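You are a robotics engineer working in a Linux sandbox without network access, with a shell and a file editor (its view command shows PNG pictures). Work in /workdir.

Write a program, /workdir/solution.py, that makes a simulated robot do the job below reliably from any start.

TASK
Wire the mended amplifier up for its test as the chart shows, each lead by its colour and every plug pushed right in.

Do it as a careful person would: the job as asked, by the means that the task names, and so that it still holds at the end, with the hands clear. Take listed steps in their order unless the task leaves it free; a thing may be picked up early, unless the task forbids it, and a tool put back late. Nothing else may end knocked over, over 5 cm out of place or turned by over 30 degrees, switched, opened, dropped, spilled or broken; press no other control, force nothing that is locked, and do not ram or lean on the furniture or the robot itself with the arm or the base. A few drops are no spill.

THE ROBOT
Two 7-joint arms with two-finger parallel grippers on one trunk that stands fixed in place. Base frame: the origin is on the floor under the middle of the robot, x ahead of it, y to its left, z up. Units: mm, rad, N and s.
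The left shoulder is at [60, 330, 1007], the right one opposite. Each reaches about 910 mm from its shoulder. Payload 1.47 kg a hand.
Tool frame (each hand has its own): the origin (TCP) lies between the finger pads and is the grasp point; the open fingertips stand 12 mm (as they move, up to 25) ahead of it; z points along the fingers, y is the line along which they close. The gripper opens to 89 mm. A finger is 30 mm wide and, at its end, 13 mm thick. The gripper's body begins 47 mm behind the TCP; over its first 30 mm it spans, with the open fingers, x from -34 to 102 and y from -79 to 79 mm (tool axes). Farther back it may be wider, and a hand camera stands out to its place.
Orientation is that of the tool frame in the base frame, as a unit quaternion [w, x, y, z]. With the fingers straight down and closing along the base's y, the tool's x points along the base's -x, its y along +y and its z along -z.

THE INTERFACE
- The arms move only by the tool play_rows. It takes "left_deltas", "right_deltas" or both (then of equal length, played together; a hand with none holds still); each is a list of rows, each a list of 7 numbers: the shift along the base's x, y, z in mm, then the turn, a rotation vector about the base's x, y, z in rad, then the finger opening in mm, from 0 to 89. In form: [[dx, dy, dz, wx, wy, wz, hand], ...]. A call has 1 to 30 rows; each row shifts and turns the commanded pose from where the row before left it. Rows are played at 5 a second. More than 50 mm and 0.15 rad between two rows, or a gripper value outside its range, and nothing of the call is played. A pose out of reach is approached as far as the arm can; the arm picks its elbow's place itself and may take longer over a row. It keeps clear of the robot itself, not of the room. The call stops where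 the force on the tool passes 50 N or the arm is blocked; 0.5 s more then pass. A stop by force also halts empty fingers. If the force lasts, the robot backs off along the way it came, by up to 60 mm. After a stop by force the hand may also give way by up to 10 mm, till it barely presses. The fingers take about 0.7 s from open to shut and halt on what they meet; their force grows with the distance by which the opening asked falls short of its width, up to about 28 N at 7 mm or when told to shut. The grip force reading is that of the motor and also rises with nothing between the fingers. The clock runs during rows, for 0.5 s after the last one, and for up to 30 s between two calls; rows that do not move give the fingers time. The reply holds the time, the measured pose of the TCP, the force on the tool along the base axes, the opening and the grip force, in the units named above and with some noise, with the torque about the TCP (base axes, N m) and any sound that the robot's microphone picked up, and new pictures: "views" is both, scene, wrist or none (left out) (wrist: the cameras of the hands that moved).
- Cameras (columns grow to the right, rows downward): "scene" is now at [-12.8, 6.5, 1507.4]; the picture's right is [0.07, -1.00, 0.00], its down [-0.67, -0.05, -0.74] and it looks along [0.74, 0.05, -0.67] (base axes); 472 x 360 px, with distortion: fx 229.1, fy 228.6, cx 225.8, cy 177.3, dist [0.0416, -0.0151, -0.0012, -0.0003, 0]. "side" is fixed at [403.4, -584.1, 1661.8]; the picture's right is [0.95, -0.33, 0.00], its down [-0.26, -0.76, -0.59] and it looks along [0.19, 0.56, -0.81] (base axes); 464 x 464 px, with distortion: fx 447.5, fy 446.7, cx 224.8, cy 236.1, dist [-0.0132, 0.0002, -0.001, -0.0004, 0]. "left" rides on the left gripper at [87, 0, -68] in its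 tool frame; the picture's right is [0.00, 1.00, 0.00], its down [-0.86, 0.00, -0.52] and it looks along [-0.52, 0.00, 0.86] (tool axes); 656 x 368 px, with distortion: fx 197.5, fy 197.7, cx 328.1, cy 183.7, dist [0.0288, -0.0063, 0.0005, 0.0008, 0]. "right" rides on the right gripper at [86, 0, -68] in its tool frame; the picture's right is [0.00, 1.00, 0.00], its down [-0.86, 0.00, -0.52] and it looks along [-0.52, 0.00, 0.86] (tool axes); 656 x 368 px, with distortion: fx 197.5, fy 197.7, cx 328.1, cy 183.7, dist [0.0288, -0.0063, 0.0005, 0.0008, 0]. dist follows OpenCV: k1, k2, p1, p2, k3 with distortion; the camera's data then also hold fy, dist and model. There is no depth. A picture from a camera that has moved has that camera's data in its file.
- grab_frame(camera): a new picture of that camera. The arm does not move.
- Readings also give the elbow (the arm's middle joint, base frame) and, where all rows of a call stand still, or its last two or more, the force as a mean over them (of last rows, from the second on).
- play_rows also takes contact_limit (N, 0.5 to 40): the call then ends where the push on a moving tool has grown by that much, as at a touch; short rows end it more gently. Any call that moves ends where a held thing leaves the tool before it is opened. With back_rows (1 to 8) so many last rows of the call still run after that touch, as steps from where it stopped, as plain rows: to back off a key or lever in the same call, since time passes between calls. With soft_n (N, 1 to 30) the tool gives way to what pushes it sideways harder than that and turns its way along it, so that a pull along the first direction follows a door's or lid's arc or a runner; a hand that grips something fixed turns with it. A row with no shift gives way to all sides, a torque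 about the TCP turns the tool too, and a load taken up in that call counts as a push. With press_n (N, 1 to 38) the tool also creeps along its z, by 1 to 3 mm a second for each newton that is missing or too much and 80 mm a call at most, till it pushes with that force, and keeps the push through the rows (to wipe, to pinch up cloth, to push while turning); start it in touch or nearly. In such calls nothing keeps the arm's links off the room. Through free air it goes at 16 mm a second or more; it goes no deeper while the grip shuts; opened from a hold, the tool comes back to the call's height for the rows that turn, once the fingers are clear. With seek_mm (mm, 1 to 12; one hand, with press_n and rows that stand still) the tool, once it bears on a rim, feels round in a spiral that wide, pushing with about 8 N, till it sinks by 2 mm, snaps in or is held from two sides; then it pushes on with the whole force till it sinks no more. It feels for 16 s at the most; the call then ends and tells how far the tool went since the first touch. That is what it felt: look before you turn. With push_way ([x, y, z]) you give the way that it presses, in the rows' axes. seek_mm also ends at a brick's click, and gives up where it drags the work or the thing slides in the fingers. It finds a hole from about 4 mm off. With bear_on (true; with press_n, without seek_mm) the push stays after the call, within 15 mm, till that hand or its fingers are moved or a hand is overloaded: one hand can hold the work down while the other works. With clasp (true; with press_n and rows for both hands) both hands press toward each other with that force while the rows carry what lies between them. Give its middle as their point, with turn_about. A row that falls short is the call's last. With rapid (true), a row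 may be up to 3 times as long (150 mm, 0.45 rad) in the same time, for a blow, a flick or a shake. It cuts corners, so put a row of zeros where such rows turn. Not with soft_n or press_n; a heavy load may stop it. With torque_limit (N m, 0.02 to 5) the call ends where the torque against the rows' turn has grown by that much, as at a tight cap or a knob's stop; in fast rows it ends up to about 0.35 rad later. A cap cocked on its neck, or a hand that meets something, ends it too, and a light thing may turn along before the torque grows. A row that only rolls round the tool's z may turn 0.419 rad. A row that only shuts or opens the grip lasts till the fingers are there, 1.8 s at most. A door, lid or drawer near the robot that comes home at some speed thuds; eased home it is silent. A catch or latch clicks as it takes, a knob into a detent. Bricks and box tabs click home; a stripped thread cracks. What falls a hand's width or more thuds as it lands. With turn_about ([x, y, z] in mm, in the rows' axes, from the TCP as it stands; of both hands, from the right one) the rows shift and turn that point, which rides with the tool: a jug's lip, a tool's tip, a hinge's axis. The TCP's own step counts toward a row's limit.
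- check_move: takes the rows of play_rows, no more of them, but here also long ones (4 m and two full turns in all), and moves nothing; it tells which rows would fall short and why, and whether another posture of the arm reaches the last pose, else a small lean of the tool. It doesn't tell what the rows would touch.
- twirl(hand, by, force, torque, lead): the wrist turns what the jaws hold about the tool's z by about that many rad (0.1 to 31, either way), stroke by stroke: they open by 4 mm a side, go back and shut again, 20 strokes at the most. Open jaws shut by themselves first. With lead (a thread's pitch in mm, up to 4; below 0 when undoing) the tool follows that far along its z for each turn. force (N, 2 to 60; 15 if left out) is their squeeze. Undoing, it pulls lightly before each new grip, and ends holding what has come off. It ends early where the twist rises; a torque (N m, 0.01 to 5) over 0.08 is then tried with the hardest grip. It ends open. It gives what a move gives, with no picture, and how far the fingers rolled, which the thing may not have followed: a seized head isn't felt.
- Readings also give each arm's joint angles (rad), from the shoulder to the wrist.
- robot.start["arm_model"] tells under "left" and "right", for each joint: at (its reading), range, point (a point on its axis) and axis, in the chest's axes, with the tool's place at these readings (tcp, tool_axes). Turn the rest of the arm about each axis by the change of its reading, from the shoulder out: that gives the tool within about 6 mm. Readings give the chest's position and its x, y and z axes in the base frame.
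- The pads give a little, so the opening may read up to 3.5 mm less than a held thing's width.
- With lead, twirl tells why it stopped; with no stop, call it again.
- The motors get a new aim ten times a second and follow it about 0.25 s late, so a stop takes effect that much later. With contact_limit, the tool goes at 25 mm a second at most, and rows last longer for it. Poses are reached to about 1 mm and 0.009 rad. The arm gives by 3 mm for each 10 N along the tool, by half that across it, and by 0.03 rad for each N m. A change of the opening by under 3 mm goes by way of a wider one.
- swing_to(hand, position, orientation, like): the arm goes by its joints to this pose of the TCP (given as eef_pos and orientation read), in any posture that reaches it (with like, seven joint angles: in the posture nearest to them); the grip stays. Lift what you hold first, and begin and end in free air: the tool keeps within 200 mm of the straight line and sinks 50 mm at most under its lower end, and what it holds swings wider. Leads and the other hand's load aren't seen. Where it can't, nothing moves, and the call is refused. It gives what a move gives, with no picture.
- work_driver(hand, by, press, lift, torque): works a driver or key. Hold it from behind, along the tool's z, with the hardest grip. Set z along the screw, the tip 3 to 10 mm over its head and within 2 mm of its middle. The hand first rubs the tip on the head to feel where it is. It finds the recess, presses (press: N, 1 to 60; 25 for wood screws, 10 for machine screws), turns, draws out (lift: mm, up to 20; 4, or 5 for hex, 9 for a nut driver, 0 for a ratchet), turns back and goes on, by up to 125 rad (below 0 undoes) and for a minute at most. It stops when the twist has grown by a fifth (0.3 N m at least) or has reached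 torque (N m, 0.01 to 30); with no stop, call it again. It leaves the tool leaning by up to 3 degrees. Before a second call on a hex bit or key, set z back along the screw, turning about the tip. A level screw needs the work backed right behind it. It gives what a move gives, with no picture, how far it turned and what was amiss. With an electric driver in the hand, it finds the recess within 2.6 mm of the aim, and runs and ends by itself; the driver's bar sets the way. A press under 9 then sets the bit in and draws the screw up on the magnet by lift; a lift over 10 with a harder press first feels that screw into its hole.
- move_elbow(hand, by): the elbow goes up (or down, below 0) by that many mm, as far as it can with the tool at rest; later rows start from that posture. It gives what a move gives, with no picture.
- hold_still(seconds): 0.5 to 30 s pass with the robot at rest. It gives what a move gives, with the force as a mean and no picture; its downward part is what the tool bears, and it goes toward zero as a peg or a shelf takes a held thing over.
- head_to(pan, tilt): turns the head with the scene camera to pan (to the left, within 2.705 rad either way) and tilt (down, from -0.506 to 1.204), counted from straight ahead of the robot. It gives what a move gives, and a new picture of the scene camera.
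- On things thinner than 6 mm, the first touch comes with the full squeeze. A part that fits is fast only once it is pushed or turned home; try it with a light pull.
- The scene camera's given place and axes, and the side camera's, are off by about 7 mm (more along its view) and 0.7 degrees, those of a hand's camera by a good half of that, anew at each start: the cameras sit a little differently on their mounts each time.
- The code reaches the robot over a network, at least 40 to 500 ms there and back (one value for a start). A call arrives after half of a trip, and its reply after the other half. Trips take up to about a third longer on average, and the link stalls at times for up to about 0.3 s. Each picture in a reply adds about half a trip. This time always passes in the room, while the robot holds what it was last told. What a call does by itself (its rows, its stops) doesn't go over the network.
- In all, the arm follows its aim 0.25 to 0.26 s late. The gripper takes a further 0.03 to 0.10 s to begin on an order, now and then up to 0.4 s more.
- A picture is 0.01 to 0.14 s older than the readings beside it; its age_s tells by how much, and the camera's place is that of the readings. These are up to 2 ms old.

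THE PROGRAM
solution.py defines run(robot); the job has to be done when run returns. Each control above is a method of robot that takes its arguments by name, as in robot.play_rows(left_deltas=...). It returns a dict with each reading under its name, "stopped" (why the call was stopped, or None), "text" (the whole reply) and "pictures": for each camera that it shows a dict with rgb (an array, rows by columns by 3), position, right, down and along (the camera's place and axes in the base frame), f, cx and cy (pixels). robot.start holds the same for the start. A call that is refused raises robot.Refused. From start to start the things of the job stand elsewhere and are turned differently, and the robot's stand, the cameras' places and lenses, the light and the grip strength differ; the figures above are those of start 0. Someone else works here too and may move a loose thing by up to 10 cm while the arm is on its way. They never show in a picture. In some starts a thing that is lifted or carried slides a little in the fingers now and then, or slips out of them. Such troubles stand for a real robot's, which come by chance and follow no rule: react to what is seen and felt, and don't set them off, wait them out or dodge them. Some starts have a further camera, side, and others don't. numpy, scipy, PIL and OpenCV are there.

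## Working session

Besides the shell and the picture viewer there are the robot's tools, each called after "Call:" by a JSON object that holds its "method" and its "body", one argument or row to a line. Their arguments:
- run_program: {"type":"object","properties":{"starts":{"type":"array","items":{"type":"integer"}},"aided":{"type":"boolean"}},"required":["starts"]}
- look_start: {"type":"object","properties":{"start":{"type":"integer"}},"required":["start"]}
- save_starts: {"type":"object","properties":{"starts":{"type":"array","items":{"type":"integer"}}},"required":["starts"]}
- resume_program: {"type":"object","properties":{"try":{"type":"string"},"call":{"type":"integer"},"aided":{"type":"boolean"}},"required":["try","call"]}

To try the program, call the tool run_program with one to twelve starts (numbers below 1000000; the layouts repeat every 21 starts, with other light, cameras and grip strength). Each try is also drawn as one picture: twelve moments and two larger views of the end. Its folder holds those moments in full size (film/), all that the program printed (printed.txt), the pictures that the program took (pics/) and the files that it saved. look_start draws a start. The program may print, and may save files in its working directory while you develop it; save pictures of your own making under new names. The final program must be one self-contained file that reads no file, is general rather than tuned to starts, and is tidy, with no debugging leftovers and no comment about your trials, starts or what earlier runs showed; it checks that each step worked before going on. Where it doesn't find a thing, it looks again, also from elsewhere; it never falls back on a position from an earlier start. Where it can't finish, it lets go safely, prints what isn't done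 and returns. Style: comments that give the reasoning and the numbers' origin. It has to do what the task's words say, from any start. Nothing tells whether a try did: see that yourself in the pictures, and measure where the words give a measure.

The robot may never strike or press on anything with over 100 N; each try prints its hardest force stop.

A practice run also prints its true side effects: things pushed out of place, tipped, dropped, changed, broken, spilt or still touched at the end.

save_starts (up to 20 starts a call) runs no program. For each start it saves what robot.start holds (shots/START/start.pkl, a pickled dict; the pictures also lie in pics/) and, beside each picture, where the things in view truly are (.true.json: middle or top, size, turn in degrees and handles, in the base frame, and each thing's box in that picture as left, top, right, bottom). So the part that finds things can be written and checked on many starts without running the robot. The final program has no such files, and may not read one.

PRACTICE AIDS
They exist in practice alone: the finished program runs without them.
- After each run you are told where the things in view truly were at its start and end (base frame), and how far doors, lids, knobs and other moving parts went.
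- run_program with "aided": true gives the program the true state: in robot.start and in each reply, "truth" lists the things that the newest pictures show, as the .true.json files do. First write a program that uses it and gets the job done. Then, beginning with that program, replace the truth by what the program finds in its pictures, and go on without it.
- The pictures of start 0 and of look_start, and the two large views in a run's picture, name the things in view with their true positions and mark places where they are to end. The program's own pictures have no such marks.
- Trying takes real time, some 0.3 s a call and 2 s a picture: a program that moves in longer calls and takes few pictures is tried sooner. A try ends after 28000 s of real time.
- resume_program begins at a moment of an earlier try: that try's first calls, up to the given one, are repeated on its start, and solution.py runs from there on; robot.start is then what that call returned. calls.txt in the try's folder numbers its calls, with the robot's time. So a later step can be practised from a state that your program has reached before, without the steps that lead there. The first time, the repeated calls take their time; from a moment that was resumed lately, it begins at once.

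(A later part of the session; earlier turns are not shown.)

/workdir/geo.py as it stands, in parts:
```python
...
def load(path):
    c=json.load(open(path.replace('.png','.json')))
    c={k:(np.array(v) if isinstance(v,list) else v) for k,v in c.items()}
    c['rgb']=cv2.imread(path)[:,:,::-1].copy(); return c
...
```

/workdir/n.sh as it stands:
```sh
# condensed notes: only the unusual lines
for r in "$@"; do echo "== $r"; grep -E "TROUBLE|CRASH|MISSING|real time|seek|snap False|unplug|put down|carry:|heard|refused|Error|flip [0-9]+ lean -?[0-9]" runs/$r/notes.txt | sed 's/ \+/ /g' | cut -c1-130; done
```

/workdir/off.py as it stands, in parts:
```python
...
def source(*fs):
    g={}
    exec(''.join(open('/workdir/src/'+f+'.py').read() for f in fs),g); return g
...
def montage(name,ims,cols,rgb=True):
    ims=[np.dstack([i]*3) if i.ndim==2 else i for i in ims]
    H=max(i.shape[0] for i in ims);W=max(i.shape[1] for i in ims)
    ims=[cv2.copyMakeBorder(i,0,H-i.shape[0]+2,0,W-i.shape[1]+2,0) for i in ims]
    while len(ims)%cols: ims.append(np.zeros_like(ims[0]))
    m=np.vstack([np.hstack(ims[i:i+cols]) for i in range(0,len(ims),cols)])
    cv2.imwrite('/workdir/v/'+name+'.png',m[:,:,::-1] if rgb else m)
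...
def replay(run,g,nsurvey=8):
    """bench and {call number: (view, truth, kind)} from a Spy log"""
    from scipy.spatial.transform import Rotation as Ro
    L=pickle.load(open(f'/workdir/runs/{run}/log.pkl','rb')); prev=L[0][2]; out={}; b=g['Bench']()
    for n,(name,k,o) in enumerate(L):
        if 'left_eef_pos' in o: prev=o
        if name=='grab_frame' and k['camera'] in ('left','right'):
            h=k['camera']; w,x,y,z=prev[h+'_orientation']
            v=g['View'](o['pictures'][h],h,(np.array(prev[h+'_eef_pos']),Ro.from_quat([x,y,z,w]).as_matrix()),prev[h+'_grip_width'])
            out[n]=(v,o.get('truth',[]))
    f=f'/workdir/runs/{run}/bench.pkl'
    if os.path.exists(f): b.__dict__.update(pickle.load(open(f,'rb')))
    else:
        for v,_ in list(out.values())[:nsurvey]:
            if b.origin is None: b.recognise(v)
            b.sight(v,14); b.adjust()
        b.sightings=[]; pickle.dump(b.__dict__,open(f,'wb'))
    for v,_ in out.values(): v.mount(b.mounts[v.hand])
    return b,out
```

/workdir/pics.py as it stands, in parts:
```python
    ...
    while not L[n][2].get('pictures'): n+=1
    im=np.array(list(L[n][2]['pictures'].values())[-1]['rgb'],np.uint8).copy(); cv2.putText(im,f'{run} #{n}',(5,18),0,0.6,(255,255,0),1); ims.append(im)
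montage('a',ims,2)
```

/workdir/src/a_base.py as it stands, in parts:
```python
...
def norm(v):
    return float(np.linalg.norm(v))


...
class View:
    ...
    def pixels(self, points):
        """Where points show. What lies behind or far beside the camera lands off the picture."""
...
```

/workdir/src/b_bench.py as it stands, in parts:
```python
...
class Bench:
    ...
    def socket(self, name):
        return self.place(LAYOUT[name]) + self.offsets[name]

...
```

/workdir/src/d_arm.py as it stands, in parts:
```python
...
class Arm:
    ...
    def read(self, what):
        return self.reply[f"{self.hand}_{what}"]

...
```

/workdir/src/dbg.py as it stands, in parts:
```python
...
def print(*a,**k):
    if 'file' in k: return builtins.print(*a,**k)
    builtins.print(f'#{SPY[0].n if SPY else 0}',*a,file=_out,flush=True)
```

View /workdir/runs/010_start11/film.png

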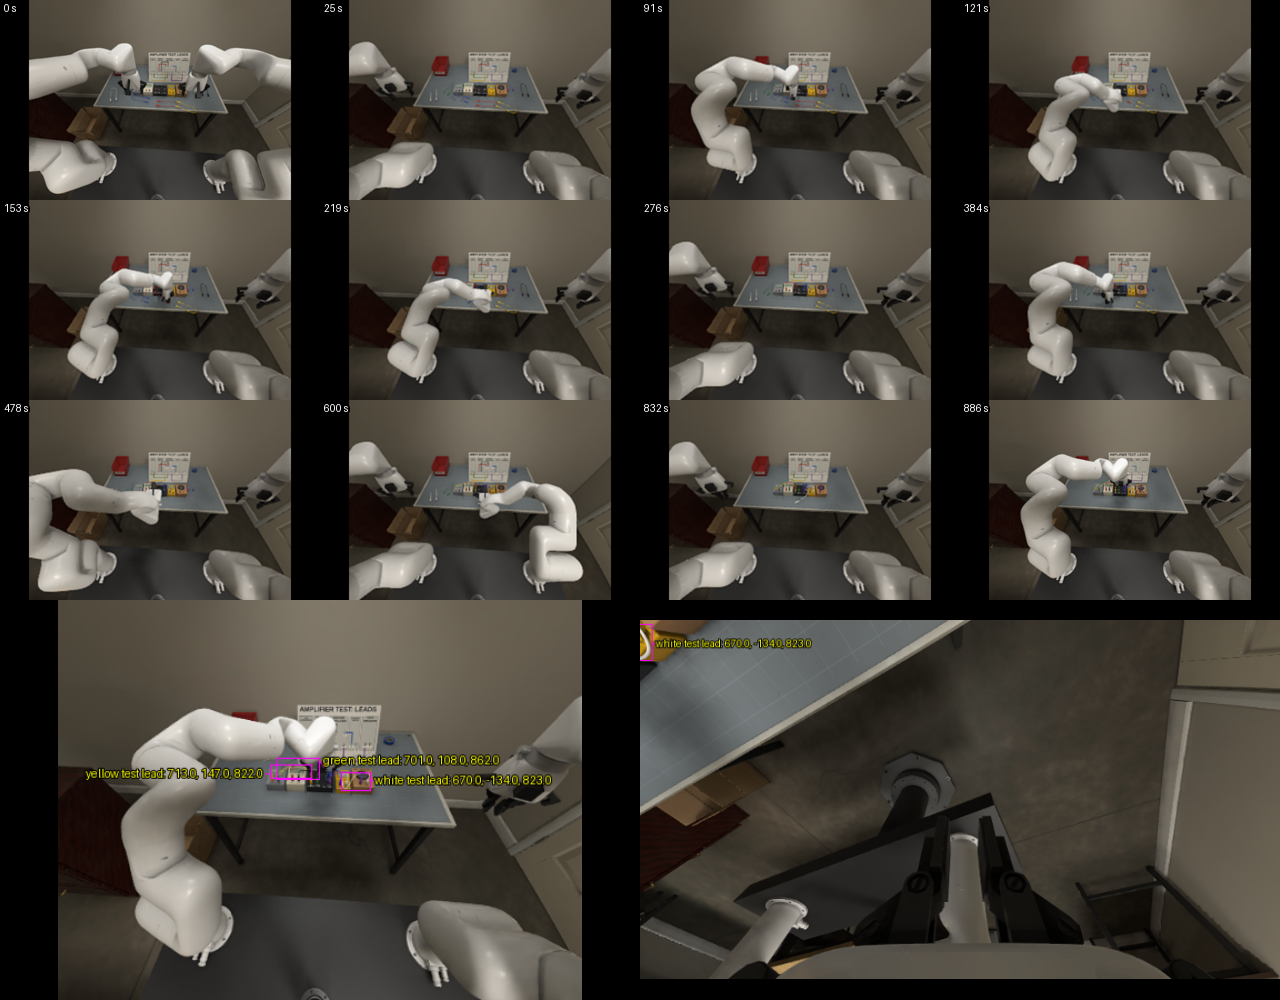

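```bash
cd /workdir && bash n.sh 010_start0 010_start2 | cut -c1-100 | sed 's/stopped in row.*//' ; cat > last.py <<'EOF'
from off import *
ims=[]
for run in sys.argv[1:]:
    L=pickle.load(open(f'runs/{run}/log.pkl','rb')); n=max(i for i,l in enumerate(L) if l[0]=='grab_frame')
    im=np.array(list(L[n][2]['pictures'].values())[-1]['rgb'],np.uint8)[20:300,110:550]; im=cv2.resize(im,None,fx=1.5,fy=1.5,interpolation=cv2.INTER_CUBIC); cv2.putText(im,f'{run} #{n}',(5,18),0,0.6,(255,255,0),1); ims.append(im)
montage('a',ims,2)
EOF
python3 last.py 010_start0 010_start2 010_start11 010_start13
```

```text
== 010_start0
#95 TROUBLE the arm did not get to its place
#104 TROUBLE the arm did not get to its place
#113 TROUBLE the arm did not get to its place
#117 unplug amplifier SPK+
#125 ['heard: pop']
#132 seek: [-1.4 0.9 1.1] True 
#288 TROUBLE the arm did not get to its place
#297 TROUBLE the arm did not get to its place
#306 TROUBLE the arm did not get to its place
#310 unplug amplifier SPK-
#318 ['heard: pop']
#319 carry: 
#319 TROUBLE the plug was not carried to its place
#319 put down 44.63395370086711 (554,-51,747.5 y-167 d0 s1.00)
#340 push: [1.4 0.7 3.9] snap False F [ 0. -0.8 2.6] w 11.5
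#345 push: [-1. 0.7 2.4] snap False F [-0.7 -1.6 2.7] w 11.4
#351 seek: [-0.8 0.3 3.2] False 
#352 push: [-0.5 0.6 2.8] snap False F [-0.6 -0.3 2.6] w 11.4
#357 push: [-1.1 0.7 2.3] snap False F [-12.7 -3.5 21.6] w 11.8
#359 TROUBLE the plug did not go in
#359 put down 26.42613123983986 (555,-21,747.5 y171 d0 s1.00)
#381 push: [0.9 0.7 2.5] snap False F [-7.6 -5. 20. ] w 11.5
#386 push: [-0.9 0.7 3.1] snap False F [-1.2 0.2 2.7] w 11.5
#392 seek: [-2.1 0.3 2.6] False 
#393 push: [-2.4 0.9 1.9] snap False F [-9.9 -3.4 18.5] w 11.5
#398 push: [-0.4 0.7 2.3] snap False F [-1.4 1.2 0.7] w 11.4
#400 TROUBLE the plug did not go in
#400 put down 27.652715804245826 (555,9,747.5 y155 d0 s1.00)
#423 push: [0.6 1.4 2. ] snap False F [-8.1 -3.9 18.2] w 11.7
#428 push: [-0.7 0.6 3.9] snap False F [-0.9 2. 2.7] w 11.6
#434 push: [-0.3 0.7 3.8] snap False F [-0.3 2. 1.6] w 11.6
#439 push: [-0.7 0.5 3.2] snap False F [-3.2 0.6 1.5] w 11.6
#441 TROUBLE the plug did not go in
#441 put down 27.798278592600138 (554,-81,747.5 y-155 d0 s1.00)
#463 push: [-0.1 0.9 2.6] snap False F [-6.6 -2.1 17.8] w 11.9
#468 push: [-1. 0.3 3.5] snap False F [0. 1.7 1.9] w 11.8
#474 seek: [-1.3 0.6 3.3] False 
#475 push: [-1.3 0.9 2.9] snap False F [-0.8 -1.4 3.2] w 11.8
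#480 push: [-0.2 0.6 2.8] snap False F [0.4 0.7 0.8] w 11.8
#482 TROUBLE the plug did not go in
#482 put down 30.212006385014273 (555,39,747.5 y143 d0 s1.00)
#505 push: [0.7 0.9 2.6] snap False F [-8.2 -4.1 17.6] w 11.8
#510 push: [-0.3 0.6 3.6] snap False F [1.4 1.7 0.6] w 11.7
#516 push: [0.5 0.7 3.1] snap False F [-10.9 -5.7 22.3] w 11.7
#521 push: [0.4 0.8 3.4] snap False F [-0.9 1. 2. ] w 11.6
#523 TROUBLE the plug did not go in
#523 put down 30.340007253458758 (555,39,747.5 y143 d0 s1.00)
#554 left takes (591,226,747.5 y121 d0 s0.97) cost 437 flip 0 lean -24
#562 TROUBLE the fingers did not close on one plug
#566 left takes (591,226,747.5 y121 d0 s0.97) cost 637 flip 0 lean -24
#574 TROUBLE the fingers did not close on one plug
#578 left takes (591,226,747.5 y121 d0 s0.97) cost 837 flip 0 lean -24
#586 TROUBLE the fingers did not close on one plug
#590 unplug amplifier COM
#596 ['heard: pop']
#647 push: [0.1 0.5 3. ] snap False F [-6.9 5.4 16.8] w 11.4
#652 push: [-0.6 0.2 3.8] snap False F [-0.9 2.9 0.9] w 11.5
#658 seek: [-1.3 0.7 4.3] False 
#659 push: [-1.4 0.1 3.4] snap False F [-9.6 8.1 19.2] w 11.5
#664 push: [0.5 0.2 4. ] snap False F [-0.4 1.4 1.8] w 11.8
#666 TROUBLE the plug did not go in
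#666 put down 97.70141549531665 (554,-51,747.5 y146 d0 s1.00)
#707 seek: [ 0.2 0.5 -0.4] True 
#716 MISSING ['amplifier SPK-', 'speaker -']
#716 real time 2000
== 010_start2
#151 push: [0. 0.2 2.6] snap False F [-1.6 3.9 14.3] w 11.7
#156 push: [-1.5 0.6 3.4] snap False F [-6.1 4. 16.8] w 11.8
#162 seek: [-1.7 0.2 3.3] False 
#163 push: [-2.1 0.5 2.4] snap False F [-8.2 1.8 18.1] w 11.8
#168 push: [-0.4 0.6 2.7] snap False F [-7.8 1.5 17.9] w 11.4
#170 TROUBLE the plug did not go in
#170 put down 28.439712332110787 (554,99,747.7 y155 d0 s1.00)
#178 left takes (555,107,747.7 y-171 d0 s0.92) cost 400 flip 180 lean 0
#185 put down 27.830616052558394 (554,9,747.7 y-175 d0 s1.00)
#205 push: [2.7 0. 4.3] snap False F [-7.4 2.9 20. ] w 11.6
#210 push: [1.3 0.6 5.1] snap False F [1.3 0. 0.9] w 11.6
#216 push: [0.9 0. 5.1] snap False F [0. 0.1 0. ] w 11.6
#221 push: [0.6 0.5 4.7] snap False F [0.2 2. 0.3] w 11.6
#223 TROUBLE the plug did not go in
#223 put down 28.817244105922022 (554,99,747.7 y155 d0 s1.00)
#231 left takes (553,99,747.7 y-160 d0 s0.92) cost 400 flip 180 lean 0
#238 put down 24.874285281403974 (554,-21,747.7 y-164 d0 s1.00)
#260 push: [2.4 0.4 0.6] snap False F [-6.2 2.1 18.8] w 12.6
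#265 push: [1.8 0.5 1.5] snap False F [-9.1 1.8 19.5] w 12.4
#271 push: [1.4 0.3 1.7] snap False F [-6.7 1.8 19.1] w 12.0
#276 push: [-0. 0.3 1.9] snap False F [-6.9 2.5 16.3] w 11.9
#278 TROUBLE the plug did not go in
#278 put down 28.32457286065092 (554,99,747.7 y155 d0 s1.00)
#286 unplug amplifier GND
#292 ['heard: pop']
#307 left takes (593,195,747.7 y130 d0 s0.91) cost 633 flip 0 lean -24
#314 put down 11.43675057626741 (554,159,747.7 y140 d0 s1.00)
#470 seek: [0.7 0.3 4. ] False 
#471 push: [0.6 0.6 1.8] snap False F [-7.5 -0.2 19.3] w 12.0
#476 push: [0.1 0.7 1.7] snap False F [-5.7 -0.1 21.6] w 12.6
#482 push: [0. 0.7 2.3] snap False F [-6.8 2.7 16.6] w 12.6
#487 push: [0.7 0.8 2.4] snap False F [-5.4 2.1 17.6] w 11.9
#489 TROUBLE the plug did not go in
#489 put down 27.667216800480556 (554,219,747.7 y120 d0 s1.00)
#497 left takes (564,214,747.7 y157 d0 s0.97) cost 612 flip 0 lean -12
#504 put down 4.987345973077366 (554,219,747.7 y120 d0 s1.00)
#512 left takes (564,215,747.7 y151 d0 s0.97) cost 611 flip 0 lean 0
#519 put down 22.85614927313202 (554,219,747.7 y120 d0 s1.00)
#527 left takes (565,213,747.7 y151 d0 s0.97) cost 612 flip 0 lean -12
#534 put down 5.1780372016743845 (554,219,747.7 y120 d0 s1.00)
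#542 left takes (563,215,747.7 y150 d0 s0.97) cost 607 flip 0 lean 0
#549 put down 22.481053732033644 (554,219,747.7 y120 d0 s1.00)
#557 left takes (564,211,747.7 y151 d0 s0.97) cost 412 flip 0 lean -12
#564 put down 5.007786152012885 (554,219,747.7 y120 d0 s1.00)
#584 push: [-0.6 0.5 1.2] snap False F [-6.1 2.5 16.5] w 12.6
#589 push: [0.4 0.5 2.6] snap False F [-5.5 3. 17.9] w 12.4
#595 push: [-0.1 0.6 2.3] snap False F [-4.3 0.7 18.2] w 12.4
#600 push: [0.2 0.2 2.1] snap False F [-5.7 1.9 19.3] w 12.3
#602 TROUBLE the plug did not go in
#602 put down 40.76374803742516 (554,159,747.7 y130 d0 s1.00)
#610 left takes (556,161,747.7 y149 d0 s0.96) cost 412 flip 0 lean -12
#617 put down 4.454057197192595 (554,159,747.7 y130 d0 s1.00)
#637 push: [-0.1 0.6 1.7] snap False F [-7.1 1.5 18.9] w 11.3
#642 push: [-0.4 0.3 2.8] snap False F [-6.9 2.8 21. ] w 11.8
#648 push: [-0.4 0.4 3.1] snap False F [-10.5 3.9 19. ] w 11.8
#653 push: [0.7 0.6 3.8] snap False F [-7.3 2.8 19.8] w 11.7
#655 TROUBLE the plug did not go in
#655 put down 42.105029841706575 (554,189,747.7 y125 d0 s1.00)
#679 seek: [-3. -0.1 -0.2] False 
#680 push: [-3.3 -0.1 -0.6] snap False F [-1.9 2.9 13. ] w 11.6
#707 seek: [-2.9 0.4 0.1] True 
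#716 MISSING ['generator COM']
#716 real time 2323
```

View /workdir/v/a.png

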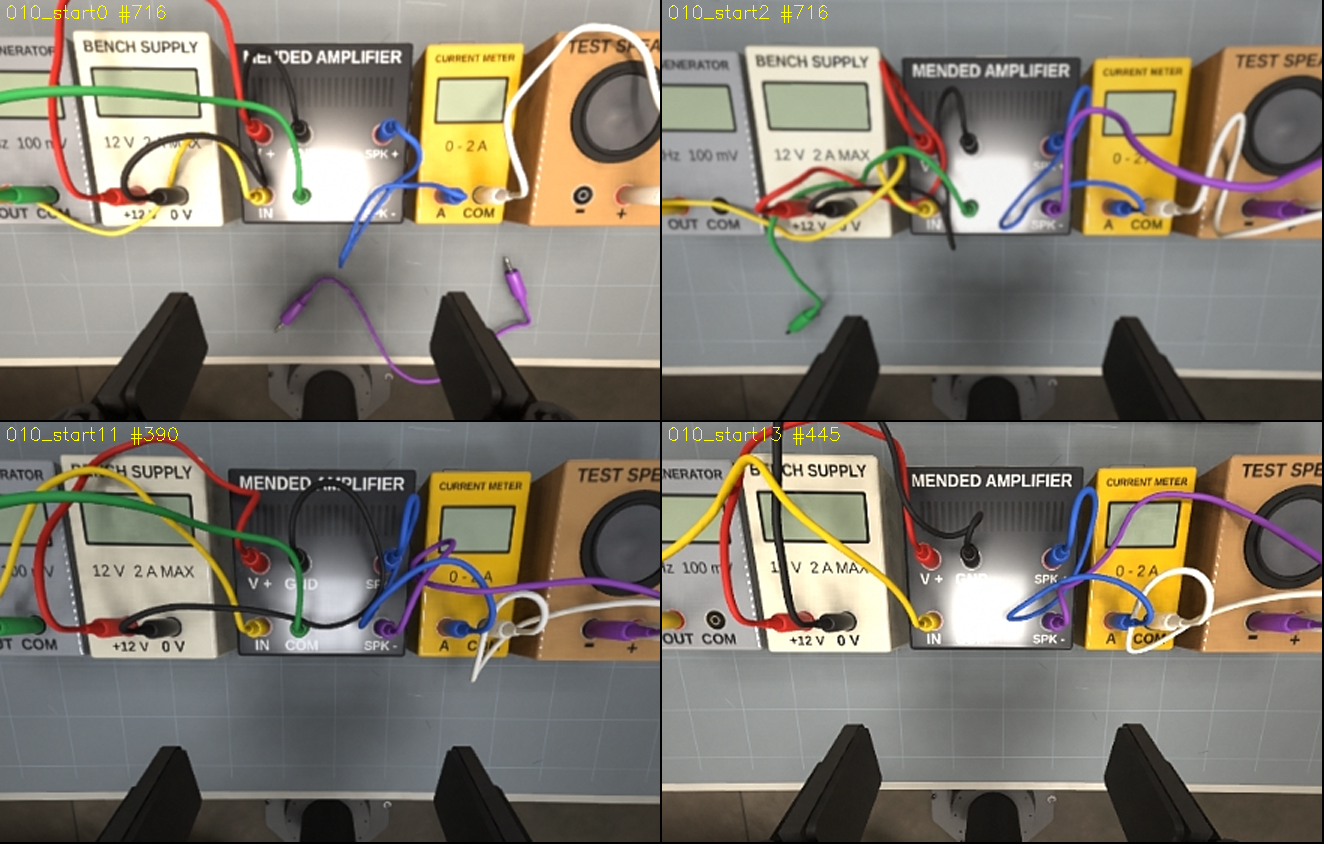

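```bash
cd /workdir && cat > tr.py <<'EOF'
from off import *
from scipy.spatial.transform import Rotation as Ro
np.set_printoptions(precision=1)
# tr.py run colour from to : truth of the plug nearest to the moving hand
run,col,a,b=sys.argv[1],sys.argv[2],int(sys.argv[3]),int(sys.argv[4])
L=pickle.load(open(f'runs/{run}/log.pkl','rb'))
for n in range(a,b+1):
    name,k,o=L[n]
    if name!='play_rows': continue
    h='left' if 'left_deltas' in k else 'right'; p=np.array(o[h+'_eef_pos']); w,x,y,z=o[h+'_orientation']; R=Ro.from_quat([x,y,z,w]).as_matrix()
    T=[t for t in o.get('truth',[]) if t['name']==col+' plug']
    t=min(T,key=lambda t:np.linalg.norm(np.array(t['centre'])-p),default=None)
    print(n,h[0],p,'F',np.array(o[h+'_force']),'T',o[h+'_wrist_torque'],'w',o[h+'_grip_width'],'q',np.array(o[h+'_joint angles'])[4:],t and (t['centre'],t.get('tilt'),t['foot_top_z']),{a[:4]:b for a,b in k.items() if 'delt' not in a},'SNAP' if 'snap' in o['text'] else '')
EOF
python3 tr.py 010_start2 black 146 170; python3 tr.py 010_start2 green 466 478
```

```text
146 l [589.7 179.7 768.8] F [0.3 0.1 0.1] T [-0.01, -0.04, 0.0] w 11.7 q [-0.1  0.8 -0.7] ([581.0, 194.0, 748.0], 86, [741.0, 755.0]) {} 
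147 l [728.5 114.4 891.9] F [-0.3 -0.1 -0.1] T [-0.01, 0.0, 0.0] w 11.7 q [-0.5  0.   0.9] ([734.0, 114.0, 866.0], 35, [846.0, 887.0]) {} 
148 l [648.3 113.9 881.4] F [-0.2 -1.  -0.5] T [0.01, 0.01, -0.02] w 11.7 q [ 0.3 -0.7  1.3] ([668.0, 114.0, 864.0], 1, [843.0, 885.0]) {} 
149 l [648.5 115.1 844.1] F [-0.2 -0.3  0.2] T [0.01, -0.01, -0.01] w 11.7 q [ 0.4 -0.7  1.3] ([669.0, 115.0, 827.0], 2, [806.0, 848.0]) {} 
150 l [649.4 114.5 829.8] F [ 0.6  1.1 -0.8] T [0.02, 0.03, 0.02] w 11.7 q [ 0.5 -0.7  1.3] ([669.0, 115.0, 812.0], 2, [791.0, 834.0]) {'cont': 5} 
151 l [648.9 114.5 823.9] F [-1.6  3.9 14.3] T [0.14, -0.21, 0.12] w 11.7 q [ 0.5 -0.7  1.3] ([669.0, 115.0, 807.0], 3, [786.0, 828.0]) {'cont': 22} 
152 l [649.5 114.6 824.5] F [ 2.5  1.6 -2. ] T [0.06, -0.04, 0.02] w 11.7 q [ 0.5 -0.7  1.3] ([670.0, 115.0, 807.0], 2, [786.0, 828.0]) {} 
153 l [649.4 114.4 824.7] F [-0.6 -0.5 -0.4] T [-0.01, 0.0, -0.03] w 17.2 q [ 0.5 -0.7  1.3] ([670.0, 115.0, 807.0], 0, [786.0, 828.0]) {} 
154 l [650.4 113.4 826. ] F [-0.5  0.2  0. ] T [0.04, -0.02, 0.03] w 17.7 q [ 0.4 -0.7  1.2] ([670.0, 115.0, 807.0], 0, [786.0, 828.0]) {} 
155 l [650.8 114.7 826.7] F [ 0.7  3.6 -0.1] T [0.09, -0.06, 0.06] w 11.8 q [ 0.3 -0.7  1.2] ([670.0, 115.0, 807.0], 0, [786.0, 828.0]) {} 
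156 l [650.  114.9 825.4] F [-6.1  4.  16.8] T [0.1, -0.14, 0.07] w 11.8 q [ 0.4 -0.7  1.2] ([670.0, 115.0, 806.0], 1, [785.0, 828.0]) {'cont': 22} 
157 l [650.7 114.7 825.9] F [1.2 3.8 1. ] T [0.09, -0.07, 0.08] w 11.8 q [ 0.3 -0.7  1.2] ([670.0, 115.0, 807.0], 1, [786.0, 828.0]) {} 
158 l [650.4 113.1 851.3] F [ 1.2  0.6 -0.2] T [-0.02, -0.01, -0.05] w 11.8 q [ 0.3 -0.7  1.2] ([670.0, 113.0, 832.0], 0, [811.0, 853.0]) {} 
159 l [650.5 113.3 882. ] F [-0.1 -0.1 -0.4] T [0.02, 0.0, 0.0] w 11.8 q [ 0.2 -0.7  1.2] ([670.0, 113.0, 863.0], 0, [842.0, 884.0]) {} 
160 l [650.7 113.1 845.6] F [-0.3 -0.8 -1.1] T [0.02, -0.04, -0.02] w 11.8 q [ 0.3 -0.7  1.2] ([670.0, 113.0, 826.0], 0, [805.0, 847.0]) {} 
161 l [651.1 114.3 836.2] F [-0.6  1.1  0. ] T [0.03, 0.04, 0.03] w 11.8 q [ 0.3 -0.7  1.2] ([671.0, 114.0, 817.0], 0, [796.0, 838.0]) {'cont': 5} 
162 l [649.8 114.5 825.3] F [ 1.2  0.8 -0.8] T [0.0, 0.01, 0.02] w 11.8 q [ 0.4 -0.7  1.2] ([670.0, 115.0, 807.0], 1, [786.0, 828.0]) {'pres': 16, 'seek': 6, 'push': [0, 0, -1]} 
163 l [649.4 114.8 824.4] F [-8.2  1.8 18.1] T [0.05, -0.07, 0.04] w 11.8 q [ 0.5 -0.7  1.2] ([669.0, 115.0, 806.0], 2, [785.0, 827.0]) {'cont': 22} 
164 l [649.9 114.6 825. ] F [-1.1 -0.7  0.7] T [0.0, 0.03, -0.01] w 11.8 q [ 0.4 -0.7  1.2] ([670.0, 115.0, 807.0], 1, [785.0, 828.0]) {} 
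165 l [649.8 114.6 824.9] F [-0.2  0.1 -0.1] T [-0.01, 0.0, -0.01] w 17.7 q [ 0.4 -0.7  1.2] ([670.0, 115.0, 807.0], 0, [786.0, 828.0]) {} 
166 l [651.7 114.4 825.3] F [-1.   0.3  0.1] T [-0.03, 0.02, 0.01] w 17.3 q [ 0.4 -0.7  1.2] ([670.0, 115.0, 807.0], 1, [786.0, 828.0]) {} 
167 l [651.8 115.1 825.7] F [-0.3  1.2  1.2] T [0.02, -0.04, 0.0] w 11.4 q [ 0.4 -0.7  1.2] ([670.0, 115.0, 807.0], 1, [786.0, 828.0]) {} 
168 l [651.1 114.9 824.7] F [-7.8  1.5 17.9] T [0.06, -0.07, 0.08] w 11.4 q [ 0.4 -0.7  1.2] ([670.0, 115.0, 806.0], 0, [785.0, 827.0]) {'cont': 22} 
169 l [652.  114.9 825.2] F [0.  0.  1.4] T [0.01, -0.09, 0.01] w 11.4 q [ 0.4 -0.7  1.2] ([670.0, 115.0, 806.0], 1, [785.0, 827.0]) {} 
170 l [652.2 114.5 849.8] F [0.7 0.  0.2] T [-0.06, 0.0, 0.03] w 11.4 q [ 0.3 -0.7  1.2] ([671.0, 114.0, 831.0], 1, [810.0, 852.0]) {} 
466 l [728.5 214.4 891.1] F [-1.1 -0.2 -1.6] T [0.01, -0.02, -0.02] w 12.4 q [-0.4 -0.1  0.6] ([732.0, 214.0, 869.0], 37, [847.0, 890.0]) {} 
467 l [651.9 213.  872.6] F [ 0.6 -0.7  0. ] T [0.0, 0.01, -0.03] w 12.4 q [ 0.4 -1.1  0.7] ([668.0, 213.0, 856.0], 1, [835.0, 877.0]) {} 
468 l [651.5 213.5 834.9] F [0.8 0.  0.9] T [0.01, -0.06, -0.02] w 12.4 q [ 0.4 -1.2  0.7] ([667.0, 214.0, 819.0], 1, [797.0, 840.0]) {} 
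469 l [653.3 214.7 826.2] F [0.4 0.4 3. ] T [0.08, -0.03, -0.05] w 12.4 q [ 0.5 -1.2  0.7] ([669.0, 215.0, 810.0], 1, [789.0, 831.0]) {'cont': 5} 
470 l [653.4 214.6 816.6] F [0.9 0.5 1.7] T [0.08, -0.04, -0.02] w 12.4 q [ 0.5 -1.2  0.7] ([670.0, 215.0, 801.0], 1, [780.0, 822.0]) {'pres': 16, 'seek': 6, 'push': [0, 0, -1]} 
471 l [653.3 214.9 814.4] F [-7.5 -0.2 19.3] T [0.1, -0.07, 0.0] w 12.0 q [ 0.5 -1.2  0.7] ([670.0, 215.0, 799.0], 1, [778.0, 820.0]) {'cont': 22} 
472 l [653.8 214.7 814.8] F [1.4 0.  0.5] T [0.1, -0.04, -0.02] w 12.0 q [ 0.5 -1.2  0.7] ([670.0, 215.0, 799.0], 0, [778.0, 820.0]) {} 
473 l [654.1 214.2 815.6] F [ 0.7 -2.7  4. ] T [0.05, -0.05, -0.07] w 17.6 q [ 0.5 -1.2  0.7] ([670.0, 215.0, 799.0], 1, [778.0, 820.0]) {} 
474 l [652.2 213.9 817.4] F [ 0.9 -0.3  3.1] T [0.04, -0.06, -0.04] w 17.6 q [ 0.4 -1.1  0.7] ([670.0, 215.0, 799.0], 1, [778.0, 820.0]) {} 
475 l [652.  215.  816.8] F [ 0.4 -1.2  1.8] T [0.03, -0.03, -0.03] w 12.6 q [ 0.4 -1.1  0.7] ([670.0, 215.0, 799.0], 1, [778.0, 820.0]) {} 
476 l [651.7 215.  815.6] F [-5.7 -0.1 21.6] T [0.0, -0.18, -0.02] w 12.6 q [ 0.4 -1.1  0.7] ([670.0, 215.0, 798.0], 1, [777.0, 819.0]) {'cont': 22} 
477 l [652.2 215.  816.2] F [ 0.6 -0.2  3.6] T [0.05, -0.07, -0.04] w 12.6 q [ 0.4 -1.1  0.7] ([670.0, 215.0, 798.0], 1, [777.0, 820.0]) {} 
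478 l [651.2 214.7 840.7] F [ 0.2  0.2 -0.1] T [0.04, -0.02, -0.02] w 12.6 q [ 0.4 -1.1  0.7] ([669.0, 215.0, 823.0], 1, [802.0, 844.0]) {} 
```

```bash
cd /workdir && cat > zoom.py <<'EOF'
from off import *
g=source('a_base','b_bench','c_leads'); globals().update({k:v for k,v in g.items() if not k.startswith('__')})
# zoom.py run:call:socket ...
ims=[]; C={}
for a in sys.argv[1:]:
    run,n,name=a.split(':'); n=int(n)
    if run not in C: C[run]=replay(run,g)
    b,V=C[run]; k=min(k for k in V if k>=n); v=V[k][0]; u,w=v.pixels(b.socket(name))
    im=cv2.getRectSubPix(v.rgb,(110,90),(float(u),float(w))); im=cv2.resize(im,None,fx=4,fy=4,interpolation=cv2.INTER_CUBIC)
    cv2.circle(im,(220,180),3,(255,0,255),-1); cv2.putText(im,f'{run} #{k} {name}',(5,18),0,0.5,(0,255,255),1); ims.append(im)
montage('a',ims,3)
EOF
python3 zoom.py "010_start2:138:supply 0 V" "010_start2:172:supply 0 V" "010_start2:226:supply 0 V" "010_start2:455:generator COM" "010_start2:492:generator COM" "010_start2:605:generator COM" "010_start0:325:amplifier SPK-" "010_start0:362:amplifier SPK-" "010_start0:445:amplifier SPK-"
```

```text
(no output)
```

View /workdir/v/a.png

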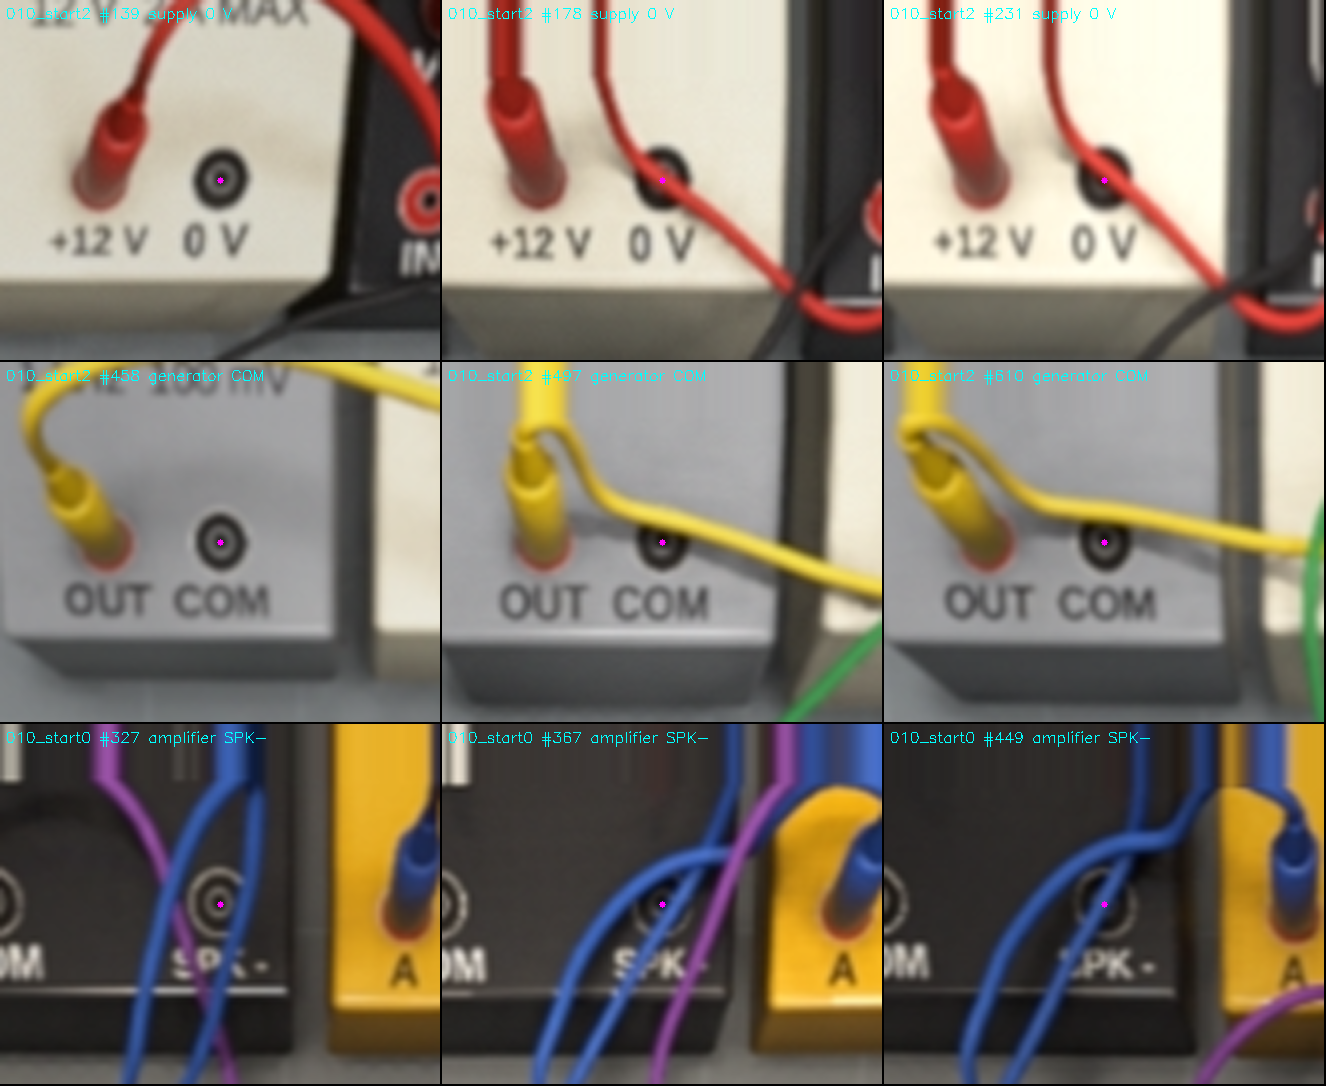

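```bash
cd /workdir && sed -n '86,97p' runs/010_start0/calls.log | cut -c1-330; sed -n '318,319p' runs/010_start0/calls.log | cut -c1-330; cat > t15.py <<'EOF'
from off import *
import re
np.set_printoptions(precision=0)
for run in sys.argv[1:]:
    L=pickle.load(open(f'runs/{run}/log.pkl','rb')); b=pickle.load(open(f'runs/{run}/bench.pkl','rb'))['origin']; col=None
    N=open(f'runs/{run}/notes.txt').read().split('\n')
    for i,l in enumerate(N):
        m=re.match(r'#(\d+) (\w+) look',l)
        if m: col=m[2]
        m=re.match(r'#(\d+) +trail at (.*)',l)
        if m and col not in('white','purple'):
            n=int(m[1]); out=[]; top=max(range(n+1,n+4),key=lambda k:(round(max(L[k][2].get(h+'_eef_pos',[0,0,0])[2] for h in('left','right'))/20),k))
            for k in (top,top+1,top+2,top+4):
                T=[np.array(t['centre'])-b for t in L[k][2].get('truth',[]) if t['name']==col+' plug']
                if len(T)==2: out.append(min(T,key=lambda c:c[2]))
            nx=next(x for x in N[i:] if ' look ' in x)
            print(run[9:],col,m[2],*out,re.findall(r'\((\d+),(-?\d+),\S+ (y-?\d+)',nx)[:1])
EOF
python3 t15.py 010_start0 010_start2 010_start11 010_start13 | sed 's/ \+/ /g'
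```

```text
#86 play_ t=226.8 l n=5 p=[538.9 -35.1 846.2] F=[-0.5 -0.1 -0.6] w=17.6 q=[ 0.3 0.7 0.7 2.2 -2.3 1.5 2.6]
#87 play_ t=228.2 l n=4 p=[ 536.7 -34.7 1000.5] F=[ 0.5 -0.4 0.1] w=17.6 q=[ 0.2 0.2 0.8 2.2 -2. 1.2 2.4]
#88 swing t=231.6 l n=0 p=[ 349.6 460.3 1059.7] F=[ 0. -1.5 0.3] w=17.6 q=[-0. -0.6 -0.3 2.3 -0.2 1.4 0.2]
#89 play_ t=234.8 l n=13 p=[520.8 117.5 923.7] F=[-0.1 0.1 -0.9] w=88.6 q=[ 0.2 -0. 0.2 2.3 -0.3 0.6 0.7]
#90 grab_ came=left
#91 play_ t=237.1 l n=2 p=[ 521.9 117.5 1001.2] F=[-0.2 -0.1 -1. ] w=88.6 q=[ 0.3 -0.1 0.2 2.2 -0.2 0.8 0.6]
#92 swing t=239.4 l n=0 p=[ 350.9 459.4 1060.2] F=[ 0. 0.2 -0.1] w=88.6 q=[-0.1 -0.6 -0.3 2.3 -0.1 1.4 0.2]
#93 play_ t=244.8 r n=20 p=[521.1 110.2 859.3] F=[-0.4 0.9 -0.5] w=21.5 q=[ 0.5 0.7 0.3 1.4 -0.2 1.1 1.8]
#94 grab_ came=right
#95 play_ t=246.6 r n=5 p=[577. 175.1 898.6] F=[ 0.3 -0.7 0.3] w=21.5 q=[ 0.6 1.2 0.4 0.4 -0. 1.5 1.7] >> ['right hand out of reach, approached as far as the arm can: row 3 (row 3: the arm is stretched; short by 6.0 mm and 0.017 rad)']
#96 play_ t=247.4 r n=3 p=[575. 173.8 908.7] F=[-0.8 0.9 -0.2] w=21.5 q=[ 0.5 1.2 0.4 0.4 -0. 1.5 1.7] >> ['right hand out of reach, approached as far as the arm can: row 1 (row 1: the arm is stretched; short by 24.0 mm and 0.0 rad)']
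#97 swing t=250.3 r n=0 p=[ 349.6 -459.7 1060.3] F=[-1. -1. -0.2] w=21.5 q=[-0. -0.6 -0.3 2.3 -0.2 1.4 0.2]
#318 play_ t=730.9 r n=9 p=[650.9 -35.9 834.3] F=[-0.5 0.6 -0.8] w=11.7 q=[-1.5 -1.6 1.9 2.1 0.3 -0.5 1.3] >> ['heard: pop']
#319 play_ t=733.7 r n=30 p=[615.8 -36.3 961.6] F=[ 1.1 -0.3 -0.6] w=12.1 q=[-1.7 -0.4 2.2 2. -0.2 0.4 0.7] >> ['stopped in row 11 (right hand): the held thing left the tool; the commanded pose is now the measured one']
0 red [-125. -65. 0.] [-79. -35. 92.] [-103. -62. 7.] [-94. -57. 7.] [-90. -58. 7.] [('586', '-42', 'y-131')]
0 blue [-125. 145. 0.] [-117. 125. 90.] [-94. 130. 7.] [-88. 109. 7.] [-94. 102. 7.] [('580', '103', 'y126')]
0 blue [-125. 145. 0.] [-103. 119. 92.] [-125. 143. 7.] [-116. 115. 7.] [-117. 113. 7.] [('558', '114', 'y138')]
0 black [-125. 205. 0.] [-80. 190. 84.] [-115. 199. 7.] [-98. 188. 7.] [-96. 189. 7.] [('580', '190', 'y126')]
0 yellow [-125. 235. 0.] [-77. 224. 87.] [-113. 221. 6.] [-107. 222. 6.] [-103. 225. 6.] [('571', '225', 'y114')]
0 green [-125. 205. 0.] [-147. 120. 100.] [-71. 231. 6.] [-81. 225. 6.] [-84. 226. 6.] [('591', '226', 'y121')]
0 green [-125. 205. 0.] [-101. 179. 93.] [-116. 208. 6.] [-121. 203. 6.] [-122. 201. 6.] [('555', '204', 'y142')]
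2 red [-125. -125. 0.] [-73. -86. 93.] [-106. -124. 7.] [-103. -106. 7.] [-106. -100. 7.] [('567', '-83', 'y-128')]
2 blue [-125. 145. 0.] [-70. 143. 92.] [-104. 126. 7.] [-99. 104. 7.] [-101. 100. 7.] [('573', '101', 'y130')]
2 black [-125. 205. 0.] [-81. 168. 87.] [-118. 209. 6.] [-94. 184. 7.] [-90. 186. 7.] [('585', '186', 'y123')]
2 black [-125. 205. 0.] [-186. 212. 93.] [-95. 196. 7.] [-84. 193. 7.] [-81. 193. 7.] [('593', '195', 'y130')]
2 yellow [-125. -145. 0.] [ -77. -170. 90.] [-108. -121. 7.] [-106. -115. 7.] [-113. -107. 6.] [('558', '-89', 'y-116')]
2 green [-125. 205. 0.] [-146. 120. 100.] [-74. 227. 7.] [-84. 223. 6.] [-90. 219. 7.] [('582', '220', 'y119')]
11 red [-125. -85. 0.] [-78. -61. 86.] [-117. -87. 6.] [-107. -88. 7.] [-103. -91. 6.] [('576', '-73', 'y-128')]
11 blue [-125. 145. 0.] [-59. 152. 95.] [-114. 127. 7.] [-111. 105. 7.] [-112. 104. 7.] [('565', '107', 'y137')]
11 black [-125. 205. 0.] [-104. 282. 90.] [-106. 137. 7.] [-98. 131. 7.] [-88. 129. 7.] [('592', '128', 'y122')]
11 yellow [-125. 235. 0.] [-77. 205. 87.] [-121. 234. 7.] [-113. 228. 6.] [-111. 231. 6.] [('565', '232', 'y119')]
11 green [-125. 205. 0.] [-139. 130. 96.] [-78. 220. 7.] [-87. 211. 6.] [-94. 211. 6.] [('583', '213', 'y123')]
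13 red [-125. -85. 0.] [-84. -52. 92.] [-99. -82. 7.] [-89. -71. 7.] [-85. -72. 7.] [('591', '-53', 'y-127')]
13 blue [-125. 145. 0.] [-71. 160. 93.] [-108. 125. 7.] [-106. 109. 7.] [-108. 105. 7.] [('567', '108', 'y131')]
13 black [-125. 205. 0.] [-79. 214. 86.] [-108. 188. 7.] [-108. 178. 6.] [-113. 176. 6.] [('558', '177', 'y113')]
13 yellow [-125. 255. 0.] [-75. 219. 90.] [-117. 257. 7.] [-111. 255. 7.] [-105. 256. 7.] [('572', '257', 'y123')]
```

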